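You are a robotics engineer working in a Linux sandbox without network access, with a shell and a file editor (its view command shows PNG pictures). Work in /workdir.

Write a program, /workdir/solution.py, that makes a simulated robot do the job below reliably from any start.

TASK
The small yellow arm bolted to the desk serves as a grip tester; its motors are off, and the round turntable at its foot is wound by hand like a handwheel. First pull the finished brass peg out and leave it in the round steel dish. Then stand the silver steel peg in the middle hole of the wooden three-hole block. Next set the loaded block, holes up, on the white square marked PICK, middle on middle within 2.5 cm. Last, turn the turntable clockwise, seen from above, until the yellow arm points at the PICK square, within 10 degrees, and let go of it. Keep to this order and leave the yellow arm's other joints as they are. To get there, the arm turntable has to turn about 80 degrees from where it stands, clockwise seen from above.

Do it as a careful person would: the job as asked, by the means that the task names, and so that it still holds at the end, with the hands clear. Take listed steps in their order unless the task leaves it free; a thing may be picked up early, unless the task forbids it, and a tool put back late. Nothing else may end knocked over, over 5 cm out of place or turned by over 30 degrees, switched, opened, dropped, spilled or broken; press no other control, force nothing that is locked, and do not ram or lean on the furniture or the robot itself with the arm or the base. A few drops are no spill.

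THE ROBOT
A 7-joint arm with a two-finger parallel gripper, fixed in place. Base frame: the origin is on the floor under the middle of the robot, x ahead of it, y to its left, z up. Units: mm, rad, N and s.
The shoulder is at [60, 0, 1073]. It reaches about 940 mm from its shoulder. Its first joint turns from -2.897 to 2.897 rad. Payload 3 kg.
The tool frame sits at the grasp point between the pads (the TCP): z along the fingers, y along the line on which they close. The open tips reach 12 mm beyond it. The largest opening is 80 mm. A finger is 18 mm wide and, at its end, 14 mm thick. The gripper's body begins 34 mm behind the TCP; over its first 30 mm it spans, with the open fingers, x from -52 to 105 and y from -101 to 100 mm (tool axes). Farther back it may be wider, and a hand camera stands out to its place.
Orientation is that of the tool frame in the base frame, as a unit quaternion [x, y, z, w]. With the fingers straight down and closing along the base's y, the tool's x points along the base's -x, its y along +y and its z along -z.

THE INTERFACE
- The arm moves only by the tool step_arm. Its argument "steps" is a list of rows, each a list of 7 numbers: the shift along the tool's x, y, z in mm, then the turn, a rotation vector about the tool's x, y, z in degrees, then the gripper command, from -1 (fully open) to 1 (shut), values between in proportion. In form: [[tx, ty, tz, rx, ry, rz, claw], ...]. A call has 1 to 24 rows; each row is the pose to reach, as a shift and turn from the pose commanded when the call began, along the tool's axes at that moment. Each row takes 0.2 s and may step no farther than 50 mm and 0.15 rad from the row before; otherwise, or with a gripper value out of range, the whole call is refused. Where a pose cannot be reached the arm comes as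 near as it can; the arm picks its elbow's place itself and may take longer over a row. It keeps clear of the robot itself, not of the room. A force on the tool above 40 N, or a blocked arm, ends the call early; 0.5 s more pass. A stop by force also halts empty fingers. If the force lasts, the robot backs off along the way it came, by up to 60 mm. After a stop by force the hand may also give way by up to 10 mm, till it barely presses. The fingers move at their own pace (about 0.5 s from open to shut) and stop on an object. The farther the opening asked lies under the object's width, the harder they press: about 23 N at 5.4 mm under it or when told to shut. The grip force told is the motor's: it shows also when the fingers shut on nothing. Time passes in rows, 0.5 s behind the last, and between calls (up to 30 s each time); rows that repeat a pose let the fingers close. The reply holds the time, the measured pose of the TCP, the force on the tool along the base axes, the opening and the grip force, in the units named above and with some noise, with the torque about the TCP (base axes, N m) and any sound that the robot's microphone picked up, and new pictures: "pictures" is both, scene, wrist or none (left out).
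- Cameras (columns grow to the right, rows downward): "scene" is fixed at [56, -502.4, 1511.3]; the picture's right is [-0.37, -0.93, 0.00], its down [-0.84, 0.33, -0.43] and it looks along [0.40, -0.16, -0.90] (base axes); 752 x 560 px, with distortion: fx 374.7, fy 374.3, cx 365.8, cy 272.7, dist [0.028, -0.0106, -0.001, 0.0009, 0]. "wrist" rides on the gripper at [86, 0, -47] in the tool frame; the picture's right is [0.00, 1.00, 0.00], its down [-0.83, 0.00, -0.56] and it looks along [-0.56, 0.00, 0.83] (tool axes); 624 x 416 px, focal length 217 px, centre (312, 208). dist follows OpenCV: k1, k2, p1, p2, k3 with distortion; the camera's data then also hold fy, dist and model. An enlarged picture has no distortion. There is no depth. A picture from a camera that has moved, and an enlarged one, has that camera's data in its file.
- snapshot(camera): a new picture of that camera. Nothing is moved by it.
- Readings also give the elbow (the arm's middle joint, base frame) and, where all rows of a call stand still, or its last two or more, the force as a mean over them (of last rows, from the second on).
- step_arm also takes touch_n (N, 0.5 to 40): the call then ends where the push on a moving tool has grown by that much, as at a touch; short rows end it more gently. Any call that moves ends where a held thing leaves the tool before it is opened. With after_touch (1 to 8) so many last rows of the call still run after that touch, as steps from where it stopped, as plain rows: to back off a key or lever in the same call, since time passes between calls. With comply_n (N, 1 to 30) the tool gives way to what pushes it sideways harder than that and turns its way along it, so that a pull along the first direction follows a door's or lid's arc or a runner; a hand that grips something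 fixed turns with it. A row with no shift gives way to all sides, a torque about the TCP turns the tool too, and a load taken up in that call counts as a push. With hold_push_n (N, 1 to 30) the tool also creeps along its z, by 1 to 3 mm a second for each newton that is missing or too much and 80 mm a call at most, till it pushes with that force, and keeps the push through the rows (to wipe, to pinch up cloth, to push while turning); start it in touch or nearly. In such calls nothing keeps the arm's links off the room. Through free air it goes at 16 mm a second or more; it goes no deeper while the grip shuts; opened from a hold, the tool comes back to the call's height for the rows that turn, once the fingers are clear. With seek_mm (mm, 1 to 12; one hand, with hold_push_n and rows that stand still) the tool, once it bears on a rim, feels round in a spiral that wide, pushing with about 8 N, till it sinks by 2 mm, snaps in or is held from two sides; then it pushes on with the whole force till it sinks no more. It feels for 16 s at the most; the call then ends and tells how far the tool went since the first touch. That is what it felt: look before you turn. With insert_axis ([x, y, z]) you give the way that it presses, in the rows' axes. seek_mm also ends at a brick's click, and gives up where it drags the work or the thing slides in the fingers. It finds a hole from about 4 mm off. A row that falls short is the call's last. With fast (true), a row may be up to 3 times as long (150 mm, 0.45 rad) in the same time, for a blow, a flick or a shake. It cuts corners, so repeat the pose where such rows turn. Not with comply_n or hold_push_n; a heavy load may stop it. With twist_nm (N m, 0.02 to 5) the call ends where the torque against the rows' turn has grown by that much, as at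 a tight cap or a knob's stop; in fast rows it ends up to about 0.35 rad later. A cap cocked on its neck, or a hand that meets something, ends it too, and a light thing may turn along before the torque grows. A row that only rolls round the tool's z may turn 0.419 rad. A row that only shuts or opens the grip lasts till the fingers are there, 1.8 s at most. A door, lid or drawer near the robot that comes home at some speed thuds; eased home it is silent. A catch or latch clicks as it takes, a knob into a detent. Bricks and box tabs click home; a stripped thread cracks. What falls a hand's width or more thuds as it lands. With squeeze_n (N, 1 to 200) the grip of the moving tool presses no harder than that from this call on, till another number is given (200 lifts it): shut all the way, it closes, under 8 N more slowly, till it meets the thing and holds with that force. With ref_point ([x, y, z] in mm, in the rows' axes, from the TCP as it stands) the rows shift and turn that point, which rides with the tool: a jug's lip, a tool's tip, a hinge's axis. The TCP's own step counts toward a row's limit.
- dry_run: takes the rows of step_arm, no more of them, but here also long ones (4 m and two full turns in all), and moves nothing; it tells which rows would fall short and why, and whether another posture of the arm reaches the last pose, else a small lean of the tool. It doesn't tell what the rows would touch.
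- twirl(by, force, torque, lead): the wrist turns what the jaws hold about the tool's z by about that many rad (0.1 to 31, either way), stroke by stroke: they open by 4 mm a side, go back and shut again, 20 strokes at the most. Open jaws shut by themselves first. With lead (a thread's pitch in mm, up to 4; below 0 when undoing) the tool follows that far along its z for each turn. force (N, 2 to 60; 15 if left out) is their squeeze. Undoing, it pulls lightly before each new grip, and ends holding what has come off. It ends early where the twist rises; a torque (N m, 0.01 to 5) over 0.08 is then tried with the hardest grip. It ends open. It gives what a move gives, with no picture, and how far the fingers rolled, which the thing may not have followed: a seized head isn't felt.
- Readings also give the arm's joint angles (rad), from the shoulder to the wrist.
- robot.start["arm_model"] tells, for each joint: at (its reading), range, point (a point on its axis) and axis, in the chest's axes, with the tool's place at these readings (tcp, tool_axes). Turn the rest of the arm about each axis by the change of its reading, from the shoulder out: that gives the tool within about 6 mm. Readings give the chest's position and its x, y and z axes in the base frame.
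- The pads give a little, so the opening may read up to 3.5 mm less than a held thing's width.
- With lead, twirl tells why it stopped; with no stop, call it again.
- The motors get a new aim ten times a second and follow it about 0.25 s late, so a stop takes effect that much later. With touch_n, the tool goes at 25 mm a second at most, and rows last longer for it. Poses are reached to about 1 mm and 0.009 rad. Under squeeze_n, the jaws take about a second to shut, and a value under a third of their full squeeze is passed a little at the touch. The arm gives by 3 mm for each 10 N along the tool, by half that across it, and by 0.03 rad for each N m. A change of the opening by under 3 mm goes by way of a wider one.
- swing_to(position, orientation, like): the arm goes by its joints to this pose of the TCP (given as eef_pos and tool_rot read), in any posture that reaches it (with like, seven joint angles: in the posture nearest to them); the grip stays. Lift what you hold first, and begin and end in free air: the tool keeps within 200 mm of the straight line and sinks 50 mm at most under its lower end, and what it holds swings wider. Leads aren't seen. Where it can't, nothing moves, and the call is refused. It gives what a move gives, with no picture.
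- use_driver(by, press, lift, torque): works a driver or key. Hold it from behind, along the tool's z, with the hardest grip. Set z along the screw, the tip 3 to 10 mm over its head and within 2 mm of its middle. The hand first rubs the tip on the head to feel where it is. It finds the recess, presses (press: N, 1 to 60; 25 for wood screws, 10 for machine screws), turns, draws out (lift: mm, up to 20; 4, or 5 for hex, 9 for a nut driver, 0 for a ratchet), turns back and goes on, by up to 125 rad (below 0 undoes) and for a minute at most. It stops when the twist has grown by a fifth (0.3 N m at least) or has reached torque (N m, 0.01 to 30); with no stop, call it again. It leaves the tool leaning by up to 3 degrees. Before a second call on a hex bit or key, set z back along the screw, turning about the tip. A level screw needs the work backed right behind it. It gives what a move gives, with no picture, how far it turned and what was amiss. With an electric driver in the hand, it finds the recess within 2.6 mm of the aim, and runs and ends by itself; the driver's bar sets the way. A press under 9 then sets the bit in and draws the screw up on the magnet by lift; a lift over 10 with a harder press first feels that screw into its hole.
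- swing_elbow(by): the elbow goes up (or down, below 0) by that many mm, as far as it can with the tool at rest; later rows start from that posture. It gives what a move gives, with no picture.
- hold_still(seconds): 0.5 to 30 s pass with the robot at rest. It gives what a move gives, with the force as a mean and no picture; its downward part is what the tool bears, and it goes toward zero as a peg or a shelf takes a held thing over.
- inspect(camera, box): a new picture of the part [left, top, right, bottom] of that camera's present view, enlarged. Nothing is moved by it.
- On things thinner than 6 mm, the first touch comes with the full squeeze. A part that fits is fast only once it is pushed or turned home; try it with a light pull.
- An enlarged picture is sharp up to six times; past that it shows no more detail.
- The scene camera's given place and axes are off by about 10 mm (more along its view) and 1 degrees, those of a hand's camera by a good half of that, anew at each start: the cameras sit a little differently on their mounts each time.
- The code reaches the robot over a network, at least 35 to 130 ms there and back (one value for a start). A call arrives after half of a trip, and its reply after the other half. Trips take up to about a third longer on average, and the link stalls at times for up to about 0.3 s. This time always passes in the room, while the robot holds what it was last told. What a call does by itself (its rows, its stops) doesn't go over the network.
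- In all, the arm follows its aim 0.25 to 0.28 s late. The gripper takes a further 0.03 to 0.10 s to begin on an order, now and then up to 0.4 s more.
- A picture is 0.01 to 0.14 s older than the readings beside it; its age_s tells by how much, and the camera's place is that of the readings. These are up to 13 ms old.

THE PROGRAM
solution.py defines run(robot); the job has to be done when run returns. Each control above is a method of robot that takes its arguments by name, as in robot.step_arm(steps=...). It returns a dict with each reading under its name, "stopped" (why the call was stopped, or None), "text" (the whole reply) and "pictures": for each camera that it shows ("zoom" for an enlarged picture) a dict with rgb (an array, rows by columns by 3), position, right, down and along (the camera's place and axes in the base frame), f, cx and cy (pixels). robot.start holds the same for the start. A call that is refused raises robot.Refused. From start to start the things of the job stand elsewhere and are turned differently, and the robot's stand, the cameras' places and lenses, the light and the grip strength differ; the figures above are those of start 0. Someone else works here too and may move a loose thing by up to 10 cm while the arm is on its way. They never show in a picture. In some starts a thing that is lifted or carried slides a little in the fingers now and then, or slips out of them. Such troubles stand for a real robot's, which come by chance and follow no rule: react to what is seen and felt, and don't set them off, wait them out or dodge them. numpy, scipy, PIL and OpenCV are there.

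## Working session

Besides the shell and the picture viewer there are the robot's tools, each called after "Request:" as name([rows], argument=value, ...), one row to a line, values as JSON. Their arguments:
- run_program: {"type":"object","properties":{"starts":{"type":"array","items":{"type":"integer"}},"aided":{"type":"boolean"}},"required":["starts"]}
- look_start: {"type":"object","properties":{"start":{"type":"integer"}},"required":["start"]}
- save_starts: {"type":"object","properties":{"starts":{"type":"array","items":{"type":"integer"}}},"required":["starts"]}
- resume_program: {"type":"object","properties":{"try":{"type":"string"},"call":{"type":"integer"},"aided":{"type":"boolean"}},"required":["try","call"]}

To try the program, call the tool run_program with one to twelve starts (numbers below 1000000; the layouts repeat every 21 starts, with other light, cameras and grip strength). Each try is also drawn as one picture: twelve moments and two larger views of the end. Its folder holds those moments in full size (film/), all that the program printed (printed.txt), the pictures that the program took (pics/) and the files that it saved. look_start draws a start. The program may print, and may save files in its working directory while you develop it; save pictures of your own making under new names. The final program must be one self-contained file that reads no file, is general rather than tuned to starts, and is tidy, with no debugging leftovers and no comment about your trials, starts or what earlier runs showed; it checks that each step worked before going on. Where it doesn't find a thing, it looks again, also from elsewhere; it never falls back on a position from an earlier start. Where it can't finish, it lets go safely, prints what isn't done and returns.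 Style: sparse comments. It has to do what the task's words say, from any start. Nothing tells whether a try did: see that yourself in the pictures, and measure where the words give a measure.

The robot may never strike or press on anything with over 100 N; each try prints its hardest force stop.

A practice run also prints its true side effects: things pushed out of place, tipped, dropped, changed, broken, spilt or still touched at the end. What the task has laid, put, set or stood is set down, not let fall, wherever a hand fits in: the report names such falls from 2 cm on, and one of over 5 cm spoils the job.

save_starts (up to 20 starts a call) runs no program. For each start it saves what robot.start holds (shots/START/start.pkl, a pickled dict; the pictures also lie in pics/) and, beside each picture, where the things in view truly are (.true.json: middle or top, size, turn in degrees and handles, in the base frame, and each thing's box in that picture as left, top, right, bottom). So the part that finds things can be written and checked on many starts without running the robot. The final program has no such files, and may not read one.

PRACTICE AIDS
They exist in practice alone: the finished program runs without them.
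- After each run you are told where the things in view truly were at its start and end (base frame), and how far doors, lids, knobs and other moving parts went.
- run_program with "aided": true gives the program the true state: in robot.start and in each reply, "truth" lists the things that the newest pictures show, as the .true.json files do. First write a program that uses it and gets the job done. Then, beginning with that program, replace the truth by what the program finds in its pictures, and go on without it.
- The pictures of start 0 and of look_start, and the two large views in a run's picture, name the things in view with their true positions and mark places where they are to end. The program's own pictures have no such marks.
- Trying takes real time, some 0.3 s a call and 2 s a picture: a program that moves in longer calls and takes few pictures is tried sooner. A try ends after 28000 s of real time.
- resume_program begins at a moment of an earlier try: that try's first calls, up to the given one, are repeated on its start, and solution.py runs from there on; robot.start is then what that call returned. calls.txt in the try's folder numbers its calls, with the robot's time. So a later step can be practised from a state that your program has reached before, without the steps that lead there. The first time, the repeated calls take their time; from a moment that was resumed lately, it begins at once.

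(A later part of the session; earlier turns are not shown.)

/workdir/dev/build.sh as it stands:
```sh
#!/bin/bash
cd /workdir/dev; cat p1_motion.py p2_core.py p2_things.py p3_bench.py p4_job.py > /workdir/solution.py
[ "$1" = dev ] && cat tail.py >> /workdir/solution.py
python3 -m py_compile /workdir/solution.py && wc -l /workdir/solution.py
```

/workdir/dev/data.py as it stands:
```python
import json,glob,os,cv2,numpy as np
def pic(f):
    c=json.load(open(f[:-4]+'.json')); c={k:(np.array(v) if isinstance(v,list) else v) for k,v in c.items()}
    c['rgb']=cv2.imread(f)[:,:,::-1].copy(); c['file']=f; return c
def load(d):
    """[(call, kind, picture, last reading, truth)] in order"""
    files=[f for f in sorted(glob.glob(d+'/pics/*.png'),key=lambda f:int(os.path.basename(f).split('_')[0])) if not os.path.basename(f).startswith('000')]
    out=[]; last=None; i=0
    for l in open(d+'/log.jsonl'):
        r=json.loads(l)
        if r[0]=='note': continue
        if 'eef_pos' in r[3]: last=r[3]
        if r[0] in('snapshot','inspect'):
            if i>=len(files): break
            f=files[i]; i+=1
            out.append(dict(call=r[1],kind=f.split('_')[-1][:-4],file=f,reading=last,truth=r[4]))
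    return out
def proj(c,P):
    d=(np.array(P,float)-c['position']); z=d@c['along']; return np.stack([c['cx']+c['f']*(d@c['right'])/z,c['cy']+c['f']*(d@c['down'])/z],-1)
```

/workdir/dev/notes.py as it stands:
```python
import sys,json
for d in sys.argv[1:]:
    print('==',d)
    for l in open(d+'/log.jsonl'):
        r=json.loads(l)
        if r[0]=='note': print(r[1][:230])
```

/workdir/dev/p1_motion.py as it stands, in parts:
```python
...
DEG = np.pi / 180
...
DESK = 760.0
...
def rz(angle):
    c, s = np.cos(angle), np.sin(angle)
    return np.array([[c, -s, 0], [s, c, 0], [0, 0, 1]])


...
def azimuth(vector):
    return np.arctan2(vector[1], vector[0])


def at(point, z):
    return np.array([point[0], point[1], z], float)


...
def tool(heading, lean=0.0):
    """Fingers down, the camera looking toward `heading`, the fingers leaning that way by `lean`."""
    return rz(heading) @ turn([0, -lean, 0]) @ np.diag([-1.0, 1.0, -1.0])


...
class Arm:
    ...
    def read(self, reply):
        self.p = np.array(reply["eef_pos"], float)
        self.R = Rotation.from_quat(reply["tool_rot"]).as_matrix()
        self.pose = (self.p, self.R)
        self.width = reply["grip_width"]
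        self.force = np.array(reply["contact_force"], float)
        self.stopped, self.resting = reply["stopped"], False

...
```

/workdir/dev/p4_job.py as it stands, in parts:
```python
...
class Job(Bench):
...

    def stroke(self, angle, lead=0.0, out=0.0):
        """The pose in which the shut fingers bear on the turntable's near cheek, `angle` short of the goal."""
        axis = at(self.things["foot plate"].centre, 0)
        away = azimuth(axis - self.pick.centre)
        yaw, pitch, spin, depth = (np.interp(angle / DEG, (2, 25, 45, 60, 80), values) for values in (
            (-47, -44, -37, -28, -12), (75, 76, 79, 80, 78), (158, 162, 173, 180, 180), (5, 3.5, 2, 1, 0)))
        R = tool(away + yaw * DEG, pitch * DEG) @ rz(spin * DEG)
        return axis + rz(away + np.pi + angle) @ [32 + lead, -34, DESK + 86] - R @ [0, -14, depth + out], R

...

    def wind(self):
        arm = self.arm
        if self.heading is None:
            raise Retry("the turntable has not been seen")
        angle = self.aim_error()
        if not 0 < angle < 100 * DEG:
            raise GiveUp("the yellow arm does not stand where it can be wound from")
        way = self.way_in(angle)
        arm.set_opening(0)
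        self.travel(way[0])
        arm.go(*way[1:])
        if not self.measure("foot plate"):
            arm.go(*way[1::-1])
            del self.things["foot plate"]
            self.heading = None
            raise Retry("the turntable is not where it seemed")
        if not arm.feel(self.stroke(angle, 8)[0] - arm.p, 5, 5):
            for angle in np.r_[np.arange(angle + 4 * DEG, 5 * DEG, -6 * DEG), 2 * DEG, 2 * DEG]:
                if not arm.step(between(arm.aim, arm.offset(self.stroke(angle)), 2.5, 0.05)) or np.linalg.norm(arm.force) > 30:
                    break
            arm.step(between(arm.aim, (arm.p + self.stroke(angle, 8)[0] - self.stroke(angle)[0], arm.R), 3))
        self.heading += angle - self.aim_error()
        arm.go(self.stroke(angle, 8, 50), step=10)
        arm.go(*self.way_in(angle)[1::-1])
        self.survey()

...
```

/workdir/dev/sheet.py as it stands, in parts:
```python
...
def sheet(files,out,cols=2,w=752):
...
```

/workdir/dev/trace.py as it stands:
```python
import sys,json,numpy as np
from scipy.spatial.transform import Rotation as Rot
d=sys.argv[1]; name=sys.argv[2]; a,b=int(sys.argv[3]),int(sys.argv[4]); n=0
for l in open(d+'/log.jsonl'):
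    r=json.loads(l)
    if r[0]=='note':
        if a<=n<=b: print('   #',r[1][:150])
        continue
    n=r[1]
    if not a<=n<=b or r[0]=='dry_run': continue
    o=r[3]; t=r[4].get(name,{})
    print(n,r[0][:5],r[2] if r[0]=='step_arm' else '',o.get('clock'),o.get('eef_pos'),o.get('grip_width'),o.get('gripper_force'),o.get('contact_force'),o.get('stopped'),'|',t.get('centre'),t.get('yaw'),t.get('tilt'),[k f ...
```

```bash
cd /workdir; python3 - <<'E'
s=open('dev/p4_job.py').read()
a=s.index("    def stroke("); b=s.index("    def wind(")
s=s[:a]+'''    def stroke(self, angle, lead=0.0, off=0.0):
        """The pose in which the shut fingers bear on the turntable's near cheek, `angle` short of the goal.

        `lead` takes them off its edge, `off` away from its side."""
        axis = at(self.things["foot plate"].centre, 0)
        away = azimuth(axis - self.pick.centre)
        yaw, spin, depth = (np.interp(angle / DEG, (2, 25, 45, 60, 80), values) for values in (
            (-47, -44, -37, -28, -12), (158, 162, 173, 180, 180), (5, 3.5, 2, 1, 0)))
        R = tool(away + yaw * DEG, 76 * DEG) @ rz(spin * DEG)
        return axis + rz(away + np.pi + angle) @ [32 + lead, -34 - off, DESK + 86 + off / 3] - R @ [0, -14, depth], R

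    def way_in(self, angle):
        """From above the desk to the turntable's side, behind the yellow arm."""
        axis = at(self.things["foot plate"].centre, 0)
        away = azimuth(axis - self.pick.centre)
        behind = rz(away + 0.75 * (angle - 80 * DEG))
        yaw = away + np.interp(angle / DEG, (2, 80), (-50, -26)) * DEG
        return [(axis + behind @ [-230, 40, DESK + 210], tool(yaw + 206 * DEG)),
                (axis + behind @ [-190, 40, DESK + 170], tool(yaw, 0.9) @ rz(np.pi)), self.stroke(angle, 8, 45)]

'''+s[b:]
s=s.replace("self.stroke(angle, 8, 50), step=10","self.stroke(angle, 8, 45), step=10")
open('dev/p4_job.py','w').write(s)
E
sed -i 's/^for d in sorted.*/for d in []:/; s/8,50/8,45/' dev/t13.py; python3 dev/t13.py; dev/build.sh dev
```

```text
90 [91, 21, 0] 103 [np.True_, np.True_, np.True_] [180, 154, 168] hand 7 21
80 [96, 23, 1] 108 [np.True_, np.True_, np.True_] [180, 154, 168] hand 9 23
60 [112, 16, 2] 114 [np.True_, np.True_, np.True_] [174, 148, 152] hand 6 16
40 [106, 21, 1] 108 [np.True_, np.True_, np.True_] [168, 142, 151] hand 12 21
20 [97, 16, 0] 91 [np.True_, np.True_, np.True_] [162, 136, 154] hand 11 16
10 [89, 23, -1] 84 [np.True_, np.True_, np.True_] [158, 132, 155] hand 13 23
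2 [84, 20, -1] 80 [np.False_, np.True_, np.True_] [156, 130, 155] hand 11 20
1443 /workdir/solution.py
```

```bash
cd /workdir; sed -i 's/(axis + behind @ \[-230, 40, DESK + 210\], tool(yaw + 206 \* DEG))/(axis + behind @ [-265, 10, DESK + 205], tool(yaw, 0.3) @ rz(np.pi))/' dev/p4_job.py; python3 dev/t13.py; dev/build.sh dev
```

```text
90 [91, 21, 0] 127 [np.True_, np.True_, np.True_] [154, 154, 168] hand 7 21
80 [96, 23, 1] 129 [np.True_, np.True_, np.True_] [154, 154, 168] hand 9 23
60 [112, 16, 2] 141 [np.True_, np.True_, np.True_] [148, 148, 152] hand 6 16
40 [106, 21, 1] 129 [np.True_, np.True_, np.True_] [142, 142, 151] hand 12 21
20 [112, 16, 0] 124 [np.True_, np.True_, np.True_] [136, 136, 154] hand 11 16
10 [112, 23, -1] 123 [np.True_, np.True_, np.True_] [132, 132, 155] hand 13 23
2 [101, 20, -1] 123 [np.True_, np.True_, np.True_] [130, 130, 155] hand 11 20
1443 /workdir/solution.py
```

Request:
run_program(starts=[4,5,8], aided=true)

```text
start 4: the program ran to its end; ended at 392 s after 321 calls; force stops 0; side effects: none; picture: runs/012_start4/film.png
truly, at the start (base frame, mm): brass peg middle [781.0, 220.0, 796.0], turned -90.0 degrees; steel parts dish middle [753.0, 340.0, 777.0], turned 179.0 degrees; steel peg middle [540.0, 360.0, 790.0], turned -90.0 degrees; peg hole b top [781.0, 170.0, 766.0], turned -90.0 degrees; peg block middle [781.0, 170.0, 773.0], turned -90.0 degrees; pick sticker top [670.0, 130.0, 760.0], turned -90.0 degrees; arm turntable middle [900.0, 130.0, 852.0], turned to 80.0 degrees (shut 0.0, open 90.0); emergency stop knob middle [640.0, 380.0, 836.0], slid to 0.0 (shut 0.0, open 7.0)
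truly, at the end (base frame, mm): brass peg middle [753.0, 341.0, 778.0], turned -151.0 degrees; steel parts dish middle [753.0, 340.0, 777.0], turned 179.0 degrees; steel peg middle [671.0, 129.0, 796.0], turned -90.0 degrees; peg hole b top [670.0, 130.0, 766.0], turned -90.0 degrees; peg block middle [670.0, 130.0, 773.0], turned -90.0 degrees; pick sticker top [670.0, 130.0, 760.0], turned -90.0 degrees; arm turntable middle [900.0, 130.0, 852.0], turned to 3.3 degrees (shut 0.0, open 90.0); emergency stop knob middle [640.0, 380.0, 836.0], slid to 0.0 (shut 0.0, open 7.0); bench scale tare button middle [864.0, 310.0, 779.0], slid to -0.0 (shut 0.0, open 2.0); left gripper jaw middle [683.0, 144.0, 922.0], slid to 0.0 (shut 0.0, open 21.0); forearm link middle [738.0, 121.0, 997.0], turned to 55.3 degrees (shut 0.0, open 120.0); upper arm link middle [849.0, 127.0, 948.0], turned to 35.2 degrees (shut 0.0, open 85.0); arm wrist link middle [684.0, 118.0, 962.0], turned to 90.0 degrees (shut 0.0, open 90.0); bench scale middle [950.0, 365.0, 769.0], turned -90.0 degrees; right gripper jaw middle [686.0, 91.0, 922.0], slid to 0.0 (shut 0.0, open 21.0); test cube middle [555.0, 30.0, 772.0], turned -99.0 degrees
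truly, parts that move: arm turntable turns from 0 (shut) to 90 (open) degrees: 80 at the start, 3.3 to 80 on the way, 3.3 at the end; emergency stop knob slides from 0 (shut) to 7 (open) mm: 0 at the start, 0 to 0 on the way, 0 at the end; forearm link turns from 0 (shut) to 120 (open) degrees: 55 at the start, 55 to 55.3 on the way, 55.3 at the end; upper arm link turns from 0 (shut) to 85 (open) degrees: 35 at the start, 35 to 35.2 on the way, 35.2 at the end; left gripper jaw slides from 0 (shut) to 21 (open) mm: 0 at the start, 0 to 0 on the way, 0 at the end; arm wrist link turns from 0 (shut) to 90 (open) degrees: 90 at the start, 90 to 90 on the way, 90 at the end; right gripper jaw slides from 0 (shut) to 21 (open) mm: 0 at the start, 0 to 0 on the way, 0 at the end; bench scale tare button slides from 0 (shut) to 2 (open) mm: -0 at the start, -0 to -0 on the way, -0 at the end
Looking again: a move was stopped: stopped in row 8: the held thing left the tool; the commanded pose is now the measured one.
Looking again: the steel peg has left the fingers.
Looking again: a move was stopped: stopped in row 14: the held thing left the tool; the commanded pose is now the measured one.
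Stopped: the yellow arm does not stand where it can be wound from.
Not done: the yellow arm does not point at the PICK square.

start 5: the program ran to its end; ended at 304 s after 241 calls; force stops 0; side effects: none; picture: runs/012_start5/film.png
truly, at the start (base frame, mm): brass peg middle [677.0, 55.0, 796.0], turned -90.0 degrees; steel parts dish middle [786.0, 279.0, 777.0], turned -91.0 degrees; steel peg middle [590.0, 360.0, 790.0], turned -90.0 degrees; peg hole b top [677.0, 5.0, 766.0], turned -90.0 degrees; peg block middle [677.0, 5.0, 773.0], turned -90.0 degrees; pick sticker top [720.0, 130.0, 760.0], turned -90.0 degrees; arm turntable middle [950.0, 130.0, 852.0], turned to 80.0 degrees (shut 0.0, open 90.0); emergency stop knob middle [690.0, 380.0, 836.0], slid to 0.0 (shut 0.0, open 7.0); test cube middle [605.0, 30.0, 772.0], turned -99.0 degrees; test cube middle [613.0, -42.0, 772.0], turned -85.0 degrees; test cube middle [605.0, -114.0, 772.0], turned -71.0 degrees
truly, at the end (base frame, mm): brass peg middle [787.0, 281.0, 778.0], turned 180.0 degrees; steel parts dish middle [786.0, 279.0, 777.0], turned -91.0 degrees; steel peg middle [719.0, 129.0, 796.0], turned -90.0 degrees; peg hole b top [719.0, 129.0, 766.0], turned -90.0 degrees; peg block middle [719.0, 129.0, 773.0], turned -90.0 degrees; pick sticker top [720.0, 130.0, 760.0], turned -90.0 degrees; arm turntable middle [950.0, 130.0, 852.0], turned to 3.2 degrees (shut 0.0, open 90.0); forearm link middle [788.0, 121.0, 997.0], turned to 55.3 degrees (shut 0.0, open 120.0); arm wrist link middle [734.0, 118.0, 962.0], turned to 90.0 degrees (shut 0.0, open 90.0); right gripper jaw middle [736.0, 91.0, 922.0], slid to 0.0 (shut 0.0, open 21.0); left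 gripper jaw middle [733.0, 144.0, 922.0], slid to 0.0 (shut 0.0, open 21.0); upper arm link middle [899.0, 127.0, 948.0], turned to 35.2 degrees (shut 0.0, open 85.0); test cube middle [613.0, -42.0, 772.0], turned -85.0 degrees; test cube middle [605.0, 30.0, 772.0], turned -99.0 degrees; test cube middle [605.0, -114.0, 772.0], turned -71.0 degrees; test cube middle [613.0, -186.0, 772.0], turned -57.0 degrees
truly, parts that move: arm turntable turns from 0 (shut) to 90 (open) degrees: 80 at the start, 3.2 to 80 on the way, 3.2 at the end; emergency stop knob slides from 0 (shut) to 7 (open) mm: 0 at the start, 0 to 0 on the way, 0 at the end; forearm link turns from 0 (shut) to 120 (open) degrees: 55 at the start, 55 to 55.3 on the way, 55.3 at the end; upper arm link turns from 0 (shut) to 85 (open) degrees: 35 at the start, 35 to 35.2 on the way, 35.2 at the end; left gripper jaw slides from 0 (shut) to 21 (open) mm: 0 at the start, 0 to 0 on the way, 0 at the end; arm wrist link turns from 0 (shut) to 90 (open) degrees: 90 at the start, 90 to 90 on the way, 90 at the end; bench scale tare button slides from 0 (shut) to 2 (open) mm: -0 at the start, -0 to -0 on the way, -0 at the end; right gripper jaw slides from 0 (shut) to 21 (open) mm: 0 at the start, 0 to 0 on the way, 0 at the end
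Looking again: the turntable is not where it seemed.
Looking again: the turntable is not where it seemed.
Looking again: the turntable is not where it seemed.
Looking again: the arm fell short of a pose.
Done.

start 8: the program ran to its end; ended at 202 s after 184 calls; force stops 0; side effects: none; picture: runs/012_start8/film.png
truly, at the start (base frame, mm): brass peg middle [744.0, 271.0, 796.0], turned -90.0 degrees; steel parts dish middle [748.0, 374.0, 777.0], turned 179.0 degrees; steel peg middle [540.0, 310.0, 790.0], turned -90.0 degrees; peg hole b top [744.0, 221.0, 766.0], turned -90.0 degrees; peg block middle [744.0, 221.0, 773.0], turned -90.0 degrees; pick sticker top [670.0, 80.0, 760.0], turned -90.0 degrees; arm turntable middle [900.0, 80.0, 852.0], turned to 80.0 degrees (shut 0.0, open 90.0); emergency stop knob middle [640.0, 330.0, 836.0], slid to 0.0 (shut 0.0, open 7.0); test cube middle [555.0, -20.0, 772.0], turned -99.0 degrees
truly, at the end (base frame, mm): brass peg middle [758.0, 372.0, 778.0], turned 2.0 degrees; steel parts dish middle [748.0, 374.0, 777.0], turned 179.0 degrees; steel peg middle [670.0, 79.0, 796.0], turned -89.0 degrees; peg hole b top [670.0, 79.0, 766.0], turned -90.0 degrees; peg block middle [670.0, 79.0, 773.0], turned -90.0 degrees; pick sticker top [670.0, 80.0, 760.0], turned -90.0 degrees; arm turntable middle [900.0, 80.0, 852.0], turned to 4.8 degrees (shut 0.0, open 90.0); forearm link middle [739.0, 66.0, 997.0], turned to 55.3 degrees (shut 0.0, open 120.0); arm wrist link middle [685.0, 62.0, 962.0], turned to 90.0 degrees (shut 0.0, open 90.0); right gripper jaw middle [687.0, 35.0, 922.0], slid to 0.0 (shut 0.0, open 21.0); upper arm link middle [849.0, 75.0, 948.0], turned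 to 35.2 degrees (shut 0.0, open 85.0); left gripper jaw middle [683.0, 89.0, 922.0], slid to 0.0 (shut 0.0, open 21.0); test cube middle [563.0, -92.0, 772.0], turned -85.0 degrees; test cube middle [555.0, -20.0, 772.0], turned -99.0 degrees; test cube middle [555.0, -164.0, 772.0], turned -71.0 degrees; test cube middle [563.0, -236.0, 772.0], turned -57.0 degrees
truly, parts that move: arm turntable turns from 0 (shut) to 90 (open) degrees: 80 at the start, 4.8 to 80 on the way, 4.8 at the end; emergency stop knob slides from 0 (shut) to 7 (open) mm: 0 at the start, 0 to 0 on the way, 0 at the end; forearm link turns from 0 (shut) to 120 (open) degrees: 55 at the start, 55 to 55.3 on the way, 55.3 at the end; upper arm link turns from 0 (shut) to 85 (open) degrees: 35 at the start, 35 to 35.2 on the way, 35.2 at the end; left gripper jaw slides from 0 (shut) to 21 (open) mm: 0 at the start, 0 to 0 on the way, 0 at the end; arm wrist link turns from 0 (shut) to 90 (open) degrees: 90 at the start, 90 to 90 on the way, 90 at the end; bench scale tare button slides from 0 (shut) to 2 (open) mm: -0 at the start, -0 to -0 on the way, -0 at the end; right gripper jaw slides from 0 (shut) to 21 (open) mm: 0 at the start, 0 to 0 on the way, 0 at the end
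Done.
```

```bash
cd /workdir; python3 dev/notes.py runs/012_start4 | cut -c1-150
```

```text
== runs/012_start4
[17] stock 6.1s clutter 2619 theta 82.97 80.0 pick [-0.2  0.3  0. ] mount [ 3.1  0.8 -0.1]
[17]      foot plate  err [-2.1  2.4] yaw 0.0 sc 0.64 []
[17]      stop button  err [-2.2 -1.7] yaw 0.0 sc 0.88 [0.88]
[17]      block  err [-3.2  0.3] yaw -0.1 sc 0.71 [0.71]
[17]      dish  err [-3.2 -1.7] yaw -0.0 sc 0.86 [0.86, 0.47]
[17]      brass  err [-3.1  0.3  0. ] yaw -0.1 sc 0.74 [0.74, 0.39, 0.36, 0.33]
[17]      steel  err [-2.7 -4.7  0. ] yaw 0.0 sc 0.72 [0.72, 0.61, 0.53, 0.49]
[29] stock 5.2s clutter 2534 theta 82.62 80.0 pick [-0.  -0.1  0. ] mount [ 7.3 -2.2 -2. ]
[29]      foot plate  err [-0.9 -0.5] yaw 0.0 sc 0.64 []
[29]      stop button  err [-2.  -2.1] yaw 0.0 sc 0.84 [0.84]
[29]      block  err [-3.  -0.1] yaw -0.1 sc 0.70 [0.7]
[29]      dish  err [ 1.  -2.1] yaw -0.0 sc 0.88 [0.88, 0.45]
[29]      brass  err [-2.9 -0.1  0. ] yaw -0.1 sc 0.73 [0.73, 0.38, 0.36, 0.34]
[29]      steel  err [ 2.5 -2.6  0. ] yaw -30.0 sc 0.69 [0.69, 0.61, 0.6, 0.6]
[29] >> move_brass
[34]   measure brass True  err [-0.4  0.1  0. ] yaw -1.1 sc 1.00 col 0.92 shown 1.00
[35]   choose 0.7s cost 0 of 12 [780.6 220.1 816. ] head -1 tilt 36 32
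[39]   measure brass True  err [-1.5  0.4  0. ] yaw -1.4 sc 0.94 col 0.98 shown 1.00
[42]   feel False [ -0.   -0.  -33.3] went [  0.2  -0.4 -32.9] z 816.4
[46]   held [11.2  0.2 18.7] tilt 1.7 true [11.1 -0.3 17.8] 0
[47]   choose 3.0s cost 3 of 32 [763.1 321.6 802.3] head -60 tilt 28
[50]   held [10.7 -0.1 18.7] tilt 62.2 true [11.6 -0.  17.7] 64
[52]   measure dish True  err [-0.6  0.8] yaw -0.0 sc 0.64 col 0.67 shown 0.44
[54]   feel True [ -0.   -0.  -19.5] went [  0.2  -0.6 -10.9] z 800.9
[61]   measure brass True lying err [ 0.2 -0.1 -1.8] yaw -89.2 sc 1.00 col 0.72 shown 1.00
[61] >> move_steel
[66]   measure steel True  err [-0.4 -0.   0. ] yaw 0.3 sc 1.00 col 1.00 shown 1.00
[67]   choose 0.5s cost 0 of 6 [539.6 360.  804. ] head 0 tilt 0 32
[71]   measure steel True  err [-0.7  0.3  0. ] yaw 0.2 sc 0.94 col 1.00 shown 1.00
[75]   feel False [ -0.   -0.  -34.2] went [ -0.7   0.  -35.6] z 802.6
[79]   held [ 1.8  0.2 22. ] tilt 5.3 true [-0.3  0.2 27.5] 1
[80]   choose 2.8s cost 0 of 4 [777.7 169.8 838. ] head -0 tilt 5
[81] STOPPED stopped in row 8: the held thing left the tool; the commanded pose is now the measured one [0.2, -2.5, 0.1]
[81] !! move_steel Retry('a move was stopped: stopped in row 8: the held thing left the tool; the commanded pose is now the measured one')
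[81] >> free_hand
[83] >> survey
[96] stock 2.3s clutter 2445 theta 81.12 80.0 pick [-0.  -0.1  0. ] mount [ 7.3 -2.2 -2. ]
[96]      foot plate  err [-0.9 -0.5] yaw 0.0 sc 0.64 []
[96]      stop button  err [ 2.  -2.1] yaw 0.0 sc 0.88 [0.88]
[96]      block  err [-3.  -0.1] yaw -0.1 sc 0.66 [0.66]
[96]      dish  err [ 1.  -2.1] yaw -0.0 sc 0.68 [0.68, 0.48]
[96]      brass lying err [-4.  -3.1  0. ] yaw -89.0 sc 0.67 [0.67, 0.48, 0.44, 0.44]
[96]      steel lying err [ 1.  -1.6  0. ] yaw -33.0 sc 0.82 [0.82, 0.62, 0.55, 0.5]
[96] >> move_steel
[101]   measure steel True lying err [ 0.7 -0.1  0. ] yaw -29.0 sc 1.00 col 0.97 shown 1.00
[101] >> stand_steel_up
[102]   choose 1.1s cost 0 of 24 [487.8 330.4 775.5] head 49 tilt 18 32
[106]   measure steel True lying err [ 0.  -0.4  0. ] yaw -29.5 sc 1.00 col 1.00 shown 1.00
[108]   feel False [ -0.   -0.  -34.1] went [  0.2  -0.1 -34. ] z 775.6
[110] !! stand_steel_up Retry('the steel peg has left the fingers')
[110] >> free_hand
[112] >> survey
[125] stock 2.5s clutter 2536 theta 83.62 80.0 pick [-0.  -0.1  0. ] mount [ 7.3 -2.2 -2. ]
[125]      foot plate  err [-0.9 -0.5] yaw 0.0 sc 0.64 []
[125]      stop button  err [-2.  -2.1] yaw 0.0 sc 0.86 [0.86, 0.36]
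[125]      block  err [-3.  -0.1] yaw -0.1 sc 0.73 [0.73]
[125]      dish  err [ 1.  -2.1] yaw -0.0 sc 0.69 [0.69, 0.47]
[125]      brass lying err [-4.  -3.1  0. ] yaw -89.0 sc 0.68 [0.68, 0.46, 0.46, 0.41]
[125]      steel lying err [ 1.  -0.6  0. ] yaw 26.0 sc 0.92 [0.92, 0.76, 0.57, 0.56]
[125] >> move_steel
[130]   measure steel True lying err [-0.2 -0.2  0. ] yaw 29.7 sc 0.92 col 0.97 shown 1.00
[130] >> stand_steel_up
[131]   choose 0.5s cost 0 of 24 [486.9 329.3 775.5] head 49 tilt 18 32
[135]   measure steel True lying err [-0.6 -0.2  0. ] yaw 29.4 sc 1.00 col 1.00 shown 1.00
[137]   feel False [ -0.   -0.  -33.3] went [  0.7   0.1 -32.7] z 776.1
[141]   held [-13.7  -0.1  14.1] tilt 89.9 true [-14.7  -0.6  14.6] 90
[141] >> set_down
[142]   choose 1.4s cost 20 of 91 [463.  338.5 807.3] head 79 tilt 72
[145]   held [-20.   -0.2  17.2] tilt 1.3 true [-14.7  -0.3  13.7] 0
[147]   choose 1.5s cost 4 of 94 [465.2 323.9 814.1] head 79 tilt 73
[150]   held [-19.8  -0.2  17.2] tilt 0.4 true [-14.8  -0.2  13.9] 1
[153]   feel True [ -0.   -0.  -19.4] went [  0.4   0.2 -15. ] z 808.5
[155] >> move_steel
[160]   measure steel True  err [ 1.   3.1 -5.5] yaw -0.6 sc 0.94 col 1.00 shown 1.00
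[161]   choose 0.6s cost 0 of 6 [465.  317.1 798.5] head 78 tilt 0 32
[165]   measure steel True  err [ 1.7  5.3 -5.5] yaw -8.6 sc 0.57 col 1.00 shown 1.00
[167]   feel False [ -0.   -0.  -34.5] went [ -0.1   0.4 -35.2] z 797.8
[171]   held [7.4 0.4 8.1] tilt 3.0 true [6.8 0.6 7.9] 1
[172]   choose 2.2s cost 35 of 4 [785.8 169.5 823.7] head -0 tilt 3
[173] STOPPED stopped in row 14: the held thing left the tool; the commanded pose is now the measured one [0.5, -0.7, -0.6]
[173] !! move_steel Retry('a move was stopped: stopped in row 14: the held thing left the tool; the commanded pose is now the measured one')
[173] >> free_hand
[175] >> survey
[188] stock 3.0s clutter 2397 theta 89.12 80.0 pick [-0.  -0.1  0. ] mount [ 7.3 -2.2 -2. ]
[188]      foot plate  err [-0.9 -0.5] yaw 0.0 sc 0.64 []
[188]      stop button  err [-2.  -2.1] yaw 0.0 sc 0.89 [0.89]
[188]      block  err [-3.  -0.1] yaw -0.1 sc 0.60 [0.6]
[188]      dish  err [ 1.  -2.1] yaw -0.0 sc 0.64 [0.64, 0.45]
[188]      brass lying err [-4.  -5.6  0. ] yaw -89.0 sc 0.60 [0.6, 0.45, 0.4, 0.39]
[188]      steel lying err [-0.5 -2.1  0. ] yaw -86.0 sc 0.82 [0.82, 0.58, 0.55, 0.55]
[188] >> move_steel
[193]   measure steel True lying err [ 0.4 -0.2  0. ] yaw -89.7 sc 0.88 col 0.96 shown 1.00
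[193] >> stand_steel_up
[194]   choose 1.0s cost 0 of 24 [646.4 240.6 775.5] head 116 tilt 18 32
[198]   measure steel True lying err [ 0.8 -1.1  0. ] yaw -89.7 sc 1.00 col 1.00 shown 1.00
[200]   feel False [ -0.   -0.  -34.7] went [ -0.3  -0.9 -35.6] z 774.6
[204]   held [-15.   -0.2  13.6] tilt 89.9 true [-15.   -0.1  13. ] 90
[204] >> set_down
[205]   choose 3.5s cost 14 of 83 [612.8 240.8 808.5] head 176 tilt 72
[208]   held [-16.1  -0.1  13.6] tilt 0.2 true [-15.4   0.3  13.2] 180
[211]   feel True [ -0.   -0.  -20.2] went [ 0.5 -0.1 -9.9] z 808.8
[213] >> move_steel
[218]   measure steel True  err [-0.1  0.1 -0.8] yaw -0.1 sc 0.83 col 0.89 shown 1.00
[219]   choose 0.6s cost 0 of 6 [620.9 240.1 803.2] head 176 tilt 0 32
[223]   measure steel True  err [ 0.2 -0.1 -0.8] yaw -0.3 sc 1.00 col 0.99 shown 1.00
[226]   feel False [ -0.   -0.  -33.3] went [  0.    0.5 -33.1] z 803.4
[230]   held [-0.  -0.1 14.2] tilt 0.0 true [ 0.3  0.3 13.1] 180
[231]   choose 1.3s cost 7 of 4 [778.  170.  830.2] head -0 tilt 0
[235]   held [-0.8 -0.1 14.2] tilt 0.1 true [-0.5 -0.4 13.9] 180
[237]   measure block True  err [-0.2  0.1] yaw 0.3 sc 0.82 col 0.69 shown 0.84
[240]   held [-0.5  0.3 14.2] tilt 0.1 true [-0.2  0.3 13. ] 180
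[240]   measure block True  err [-0.4  0.1] yaw 0.7 sc 0.78 col 0.41 shown 0.44
[242]   feel True [ -0.  -0. -13.] went [-0.3  0.1 -4.8] z 829.4
[245]   held [ 0.1  0.2 13.4] tilt 0.3 true [-0.4 -0.  13.6] 180
[245]   measure block True  err [-0.3  0. ] yaw 0.5 sc 0.78 col 0.48 shown 0.44
[247]   feel False [ -0.   -0.  -12.6] went [  0.5  -0.6 -12.2] z 820.8
[248]   feel True [ -0.   -0.  -17.4] went [ -0.2   0.  -11.4] z 809.4
[255]   measure steel True  err [0.2 0.6 0. ] yaw -1.7 sc 0.94 col 0.68 shown 1.00
[255] >> move_block
[260]   measure block True  err [-0.7  0.1] yaw 0.0 sc 0.87 col 0.49 shown 0.44
[261]   choose 1.0s cost 48 of 30 [780.2 222.1 777. ] head 90 tilt 0 72
[265]   measure block True  err [-0.3 -0.5] yaw 0.1 sc 0.89 col 0.21 shown 0.25
[267]   feel False [ -0.   -0.  -26.3] went [  0.3  -0.5 -25.4] z 777.9
[271]   held [50.8 -0.2  5.7] tilt 0.6 true [51.1 -0.4  4.7] 0
[272]   choose 2.7s cost 0 of 20 [669.9 180.7 778.3] head 90 tilt 1
[275]   held [50.7  0.2  5.7] tilt 0.1 true [51.4  0.3  4.5] 0
[278]   feel True [ -0.   -0.  -19.7] went [  0.1   0.7 -10.2] z 777.8
[285]   measure block True  err [ 0.5 -0.3] yaw -0.2 sc 0.91 col 0.39 shown 0.44
[286]   measure steel True  err [ 0.  -0.5  0. ] yaw 0.0 sc 0.89 col 1.00 shown 1.00
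[286] >> wind
[290]   measure foot plate True  err [-1.3  0.8] yaw 0.0 sc 0.54 col 0.18 shown 0.49
[291]   feel False [ 44.4   0.5 -15.8] went [ 44.5  -0.2 -16.9] z 844.9
[311] >> survey
[319] stock 0.6s clutter 349 theta 175.78 3.3 pick [-0.  -0.1  0. ] mount [ 7.3 -2.2 -2. ]
[319]      foot plate  err [-1.3  0.8] yaw 0.0 sc 0.54 []
[319]      stop button  err [-2.  -2.1] yaw 0.0 sc 0.89 []
[319]      block  err [-0.  -0.1] yaw 2.8 sc 0.35 [0.35]
[319]      dish  err [ 1.  -2.1] yaw -0.0 sc 0.83 [0.83, 0.41]
[319]      brass lying err [ 1.  -0.6  0. ] yaw -89.0 sc 0.75 [0.75, 0.61, 0.61]
[319]      steel  err [-1.   0.9  0. ] yaw 2.8 sc 1.00 [1.0, 0.7, 0.63, 0.49]
[319] >> wind
[319] !! wind GiveUp('the yellow arm does not stand where it can be wound from')
[319] >> free_hand
[321] END [767.5 361.5 964.4] 3.3
```

```bash
cd /workdir; python3 dev/trace.py runs/012_start4 'steel peg' 75 83 | cut -c1-220;  python3 dev/trace.py runs/012_start4 'steel peg' 108 111 | cut -c1-220; python3 dev/trace.py runs/012_start4 'steel peg' 167 174 | cut -c1-220; python3 dev/notes.py runs/012_start5 | grep -v '^\[[0-9]*\]      ' | tail -32| cut -c1-150;  python3 dev/notes.py runs/012_start8 | grep -E 'stock|held|plate|feel' | cut -c1-150
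cat > dev/show.py <<'E'
import sys; sys.path.insert(0,'dev')
from data import *; from sheet import sheet
d=sys.argv[1]; L=load(d); fs=[]
for a in sys.argv[4:]:
    lo,hi=(a.split('-')+[a])[:2]; fs+=[e['file'] for e in L if int(lo)<=e['call']<=int(hi)]
print(len(fs)); sheet(fs,'/tmp/a.png',int(sys.argv[2]),int(sys.argv[3]))
E
python3 dev/show.py runs/012_start4 3 520 79 141 145 165 171 290 312-319
```

```text
75 step_ {'steps': [0.03423742441433124, -0.03416217170757994, 34.199965800345424, 0.0, 0.0, 0.0, 0.19999999999999996], 'touch_n': 4} 91.3 [539.3, 360.2, 802.6] 31.8 0.1 [-0.7, -0.1, 0.2] None | [540.0, 360.0, 790.0] -90
   # [75]   feel False [ -0.   -0.  -34.2] went [ -0.7   0.  -35.6] z 802.6
76 step_ {'steps': [0.0, 0.0, 0.0, 0.0, 0.0, 0.0, 1.0]} 92.9 [539.3, 360.2, 802.6] 13.6 23.8 [-0.1, 0.3, 0.6] None | [540.0, 360.0, 790.0] -90.0 0 ['mean force', "joints allow a turn about the tool's z of"]
77 step_ {'steps': [-0.022024074184657495, 0.02197566601072391, -21.999978000222175, 0.0, 0.0, 0.0, 1.0]} 94.1 [539.5, 359.7, 824.9] 13.9 23.9 [0.6, 0.2, -0.9] None | [540.0, 360.0, 797.0] -90.0 1 ["joints allow a turn a
78 step_ {'steps': [0.0, 0.0, 0.0, 0.0, 0.0, 0.0, 1.0]} 94.9 [539.6, 359.7, 825.5] 13.9 24.1 [0.3, 0.1, -1.4] None | [540.0, 360.0, 798.0] -90.0 1 ['mean force', "joints allow a turn about the tool's z of"]
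79 inspe  None None None None None None | [540.0, 360.0, 798.0] -90.0 1 ['1.77 times; it has an f, cx and cy of its own']
   # [79]   held [ 1.8  0.2 22. ] tilt 5.3 true [-0.3  0.2 27.5] 1
   # [80]   choose 2.8s cost 0 of 4 [777.7 169.8 838. ] head -0 tilt 5
81 step_ {'steps': [-238.03813067544127, -190.67296937329903, -36.69371835087207, 0.09780019606395958, -5.279454008723807, 0.2482753778089445, 1.0]} 99.1 [614.4, 297.4, 861.3] 0.1 19.1 [0.2, -2.5, 0.1] stopped in row 8: 
   # [81] STOPPED stopped in row 8: the held thing left the tool; the commanded pose is now the measured one [0.2, -2.5, 0.1]
   # [81] !! move_steel Retry('a move was stopped: stopped in row 8: the held thing left the tool; the commanded pose is now the measured one')
   # [81] >> free_hand
82 step_ {'steps': [0.0, 0.0, 0.0, 0.0, 0.0, 0.0, 0.6475]} 100.7 [613.1, 300.2, 861.3] 13.8 0.1 [-1.1, 0.5, -0.4] None | [499.0, 344.0, 767.0] 78.0 90 ['mean force', "joints allow a turn about the tool's z of"]
83 step_ {'steps': [-0.22615974356564647, 0.0006784792306969394, -8.697059923333692, -2.4010622260031065e-20, -9.935874516568807e-17, -5.449299571361008e-15, 0.6475]} 101.4 [613.1, 300.4, 869.8] 13.8 0.1 [0.4, 0.2, 0.0] 
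   # [83] >> survey
108 step_ {'steps': [10.544642415372676, 0.020483486730013222, 32.42869249227752, -2.050843520420838e-15, -1.5123347466283578e-15, -9.91746949611037e-15, 0.19999999999999996], 'touch_n': 4} 133.5 [487.5, 329.8, 775.6] 32
   # [108]   feel False [ -0.   -0.  -34.1] went [  0.2  -0.1 -34. ] z 775.6
109 step_ {'steps': [0.0, 0.0, 0.0, 0.0, 0.0, 0.0, 1.0]} 135.1 [487.5, 329.8, 775.3] 13.7 24.0 [0.4, -0.6, 0.1] None | [500.0, 344.0, 767.0] 40.0 90 ['mean force', "joints allow a turn about the tool's z of"]
110 step_ {'steps': [-6.8029951066920455, -0.013215152729041427, -20.921737091791936, 0.0, 0.0, 0.0, 1.0]} 136.4 [487.2, 330.1, 797.2] 0.0 16.8 [0.0, -1.7, -0.5] None | [499.0, 343.0, 767.0] -161.0 90 ["joints allow a tu
   # [110] !! stand_steel_up Retry('the steel peg has left the fingers')
   # [110] >> free_hand
111 step_ {'steps': [0.0, 0.0, 0.0, 0.0, 0.0, 0.0, 0.65]} 138.0 [487.3, 330.1, 797.1] 13.9 0.0 [0.7, 0.1, 0.2] None | [499.0, 343.0, 767.0] -161.0 90 ['mean force', "joints allow a turn about the tool's z of"]
167 step_ {'steps': [-0.008271354366859109, -0.048017248176918825, 34.46058450333552, -1.2424041724466865e-17, 2.329510928045568e-18, -6.612248586962921e-15, 0.19999999999999996], 'touch_n': 4} 204.7 [465.6, 319.7, 797.8
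   # [167]   feel False [ -0.   -0.  -34.5] went [ -0.1   0.4 -35.2] z 797.8
168 step_ {'steps': [0.0, 0.0, 0.0, 0.0, 0.0, 0.0, 1.0]} 206.3 [465.6, 319.7, 797.9] 13.6 24.4 [0.5, -0.1, 0.5] None | [463.0, 313.0, 790.0] 70.0 1 ['mean force', "joints allow a turn about the tool's z of"]
169 step_ {'steps': [0.005280514442806211, 0.030654686192379058, -21.999978009224954, 0.0, 0.0, 0.0, 1.0]} 207.5 [464.6, 319.1, 820.0] 13.6 24.3 [0.4, 0.1, -1.2] None | [462.0, 313.0, 812.0] 70.0 1 ["joints allow a turn 
170 step_ {'steps': [0.0, 0.0, 0.0, 0.0, 0.0, 0.0, 1.0]} 208.3 [464.8, 319.2, 819.9] 13.6 24.0 [0.2, 0.9, -0.6] None | [462.0, 313.0, 812.0] 70.0 1 ['mean force', "joints allow a turn about the tool's z of"]
171 inspe  None None None None None None | [462.0, 313.0, 812.0] 70.0 1 ['1.77 times; it has an f, cx and cy of its own']
   # [171]   held [7.4 0.4 8.1] tilt 3.0 true [6.8 0.6 7.9] 1
   # [172]   choose 2.2s cost 35 of 4 [785.8 169.5 823.7] head -0 tilt 3
173 step_ {'steps': [34.344007783295055, -352.2072794201794, -28.273264276085808, -1.7885024016939235, 2.5600960044195897, 70.65396036187066, 1.0]} 213.6 [766.0, 177.4, 846.7] 0.1 18.9 [0.5, -0.7, -0.6] stopped in row 14
   # [173] STOPPED stopped in row 14: the held thing left the tool; the commanded pose is now the measured one [0.5, -0.7, -0.6]
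   # [173] !! move_steel Retry('a move was stopped: stopped in row 14: the held thing left the tool; the commanded pose is now the measured one')
   # [173] >> free_hand
174 step_ {'steps': [0.0, 0.0, 0.0, 0.0, 0.0, 0.0, 0.6475]} 215.2 [764.9, 179.6, 847.7] 14.0 0.0 [0.5, 0.1, 0.7] None | [638.0, 257.0, 767.0] 26.0 90 ['mean force', "joints allow a turn about the tool's z of"]
[126]   held [60.9 -0.5  5. ] tilt 0.2 true [60.9  0.1  3.4] 0
[127]   choose 2.0s cost 0 of 20 [719.4 190.6 778.1] head 90 tilt 0
[130]   held [60.9 -0.5  5. ] tilt 0.2 true [60.3 -0.6  4.2] 0
[133]   feel True [ -0.   -0.  -20.3] went [  0.6  -1.5 -11.2] z 777.2
[140]   measure block True  err [-0.  -0.2] yaw 0.3 sc 0.86 col 0.37 shown 0.44
[141]   measure steel True  err [-0.3  0.3  0. ] yaw 1.5 sc 1.00 col 0.99 shown 1.00
[141] >> wind
[145]   measure foot plate False  err [2.4 0.5] yaw 0.0 sc 0.45 col 0.18 shown 0.56
[146] !! wind Retry('the turntable is not where it seemed')
[146] >> free_hand
[148] >> survey
[161] stock 4.1s clutter 2099 theta 81.14 80.0 pick [-0.1 -0.3  0. ] mount [-3.6 -0.1 -7.1]
[161] >> wind
[165]   measure foot plate False  err [ 0.4 -0.6] yaw 0.0 sc 0.45 col 0.18 shown 0.49
[166] !! wind Retry('the turntable is not where it seemed')
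[166] >> free_hand
[168] >> survey
[182] stock 4.7s clutter 2277 theta 83.59 80.0 pick [-0.1 -0.3  0. ] mount [-3.6 -0.1 -7.1]
[182] >> wind
[186]   measure foot plate False  err [-0.2 -1. ] yaw 0.0 sc 0.43 col 0.17 shown 0.46
[187] !! wind Retry('the turntable is not where it seemed')
[187] >> free_hand
[189] >> survey
[201] stock 5.1s clutter 2084 theta 82.55 80.0 pick [-0.1 -0.3  0. ] mount [-3.6 -0.1 -7.1]
[201] >> wind
[205]   measure foot plate True  err [-0.5 -0.7] yaw 0.0 sc 0.57 col 0.17 shown 0.46
[206]   feel False [ 43.9  -6.4 -12.8] went [45.6 -6.5 -8.7] z 850.1
[225] !! wind Retry('the arm fell short of a pose')
[225] >> free_hand
[227] >> survey
[241] stock 2.6s clutter 2024 theta 4.1 3.2 pick [-0.1 -0.3  0. ] mount [-3.6 -0.1 -7.1]
[241] END [ 746.4   -4.7 1088.3] 3.2
[18] stock 4.9s clutter 1870 theta 82.32 80.0 pick [-0.2 -0.4  0. ] mount [1.8 1.6 4.6]
[18]      foot plate  err [-1.8  0.3] yaw 0.0 sc 0.66 []
[30] stock 5.3s clutter 1906 theta 82.71 80.0 pick [-0.1 -0.2  0. ] mount [2.8 1.7 3.4]
[30]      foot plate  err [-1.1  0.9] yaw 0.0 sc 0.65 []
[44]   feel False [ -0.   -0.  -33.3] went [  0.3  -1.8 -34. ] z 815.3
[48]   held [ 9.2  0.2 17.5] tilt 0.4 true [ 7.9  0.2 18. ] 0
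[52]   held [ 7.3 -0.1 18.6] tilt 50.6 true [ 8. -0. 18.] 50
[58]   held [ 7.5  0.2 18.6] tilt 50.6 true [ 7.6 -0.3 18.5] 50
[62]   feel True [ -0.   -0.  -19.5] went [  0.3  -1.6 -10.2] z 809.8
[84]   feel False [ -0.   -0.  -34.9] went [  0.3  -0.3 -34.1] z 804.8
[88]   held [-1.   0.3 15. ] tilt 2.0 true [-1.8 -0.1 15.1] 0
[92]   held [-0.8  0.2 15. ] tilt 0.3 true [-1.   0.1 15.1] 2
[97]   held [-0.6  0.5 15. ] tilt 0.1 true [-1.5 -0.2 14.6] 2
[102]   feel False [ -0.   -0.  -13.4] went [  0.1   0.4 -13.5] z 821.9
[103]   feel True [ -0.   -0.  -16.9] went [  0.6  -0.3 -10.8] z 811.1
[128]   feel False [ -0.   -0.  -26.3] went [ -0.6  -0.7 -27.3] z 776.0
[132]   held [36.9 -0.3  3.9] tilt 0.1 true [37.4  0.2  3.2] 0
[136]   held [37.4 -0.4  3.9] tilt 0.2 true [37.9 -0.2  2.8] 0
[139]   feel True [ -0.   -0.  -20.1] went [ -1.4  -0.4 -10.9] z 776.1
[151]   measure foot plate True  err [-1.6  0.1] yaw 0.0 sc 0.46 col 0.21 shown 0.53
[152]   feel False [ 46.7  -7.  -15.4] went [ 49.6  -8.  -15.3] z 846.1
[184] stock 2.4s clutter 1920 theta 3.41 4.8 pick [-0.1 -0.2  0. ] mount [2.8 1.7 3.4]
[184]      foot plate  err [-1.6  0.1] yaw 0.0 sc 0.46 []
7
```

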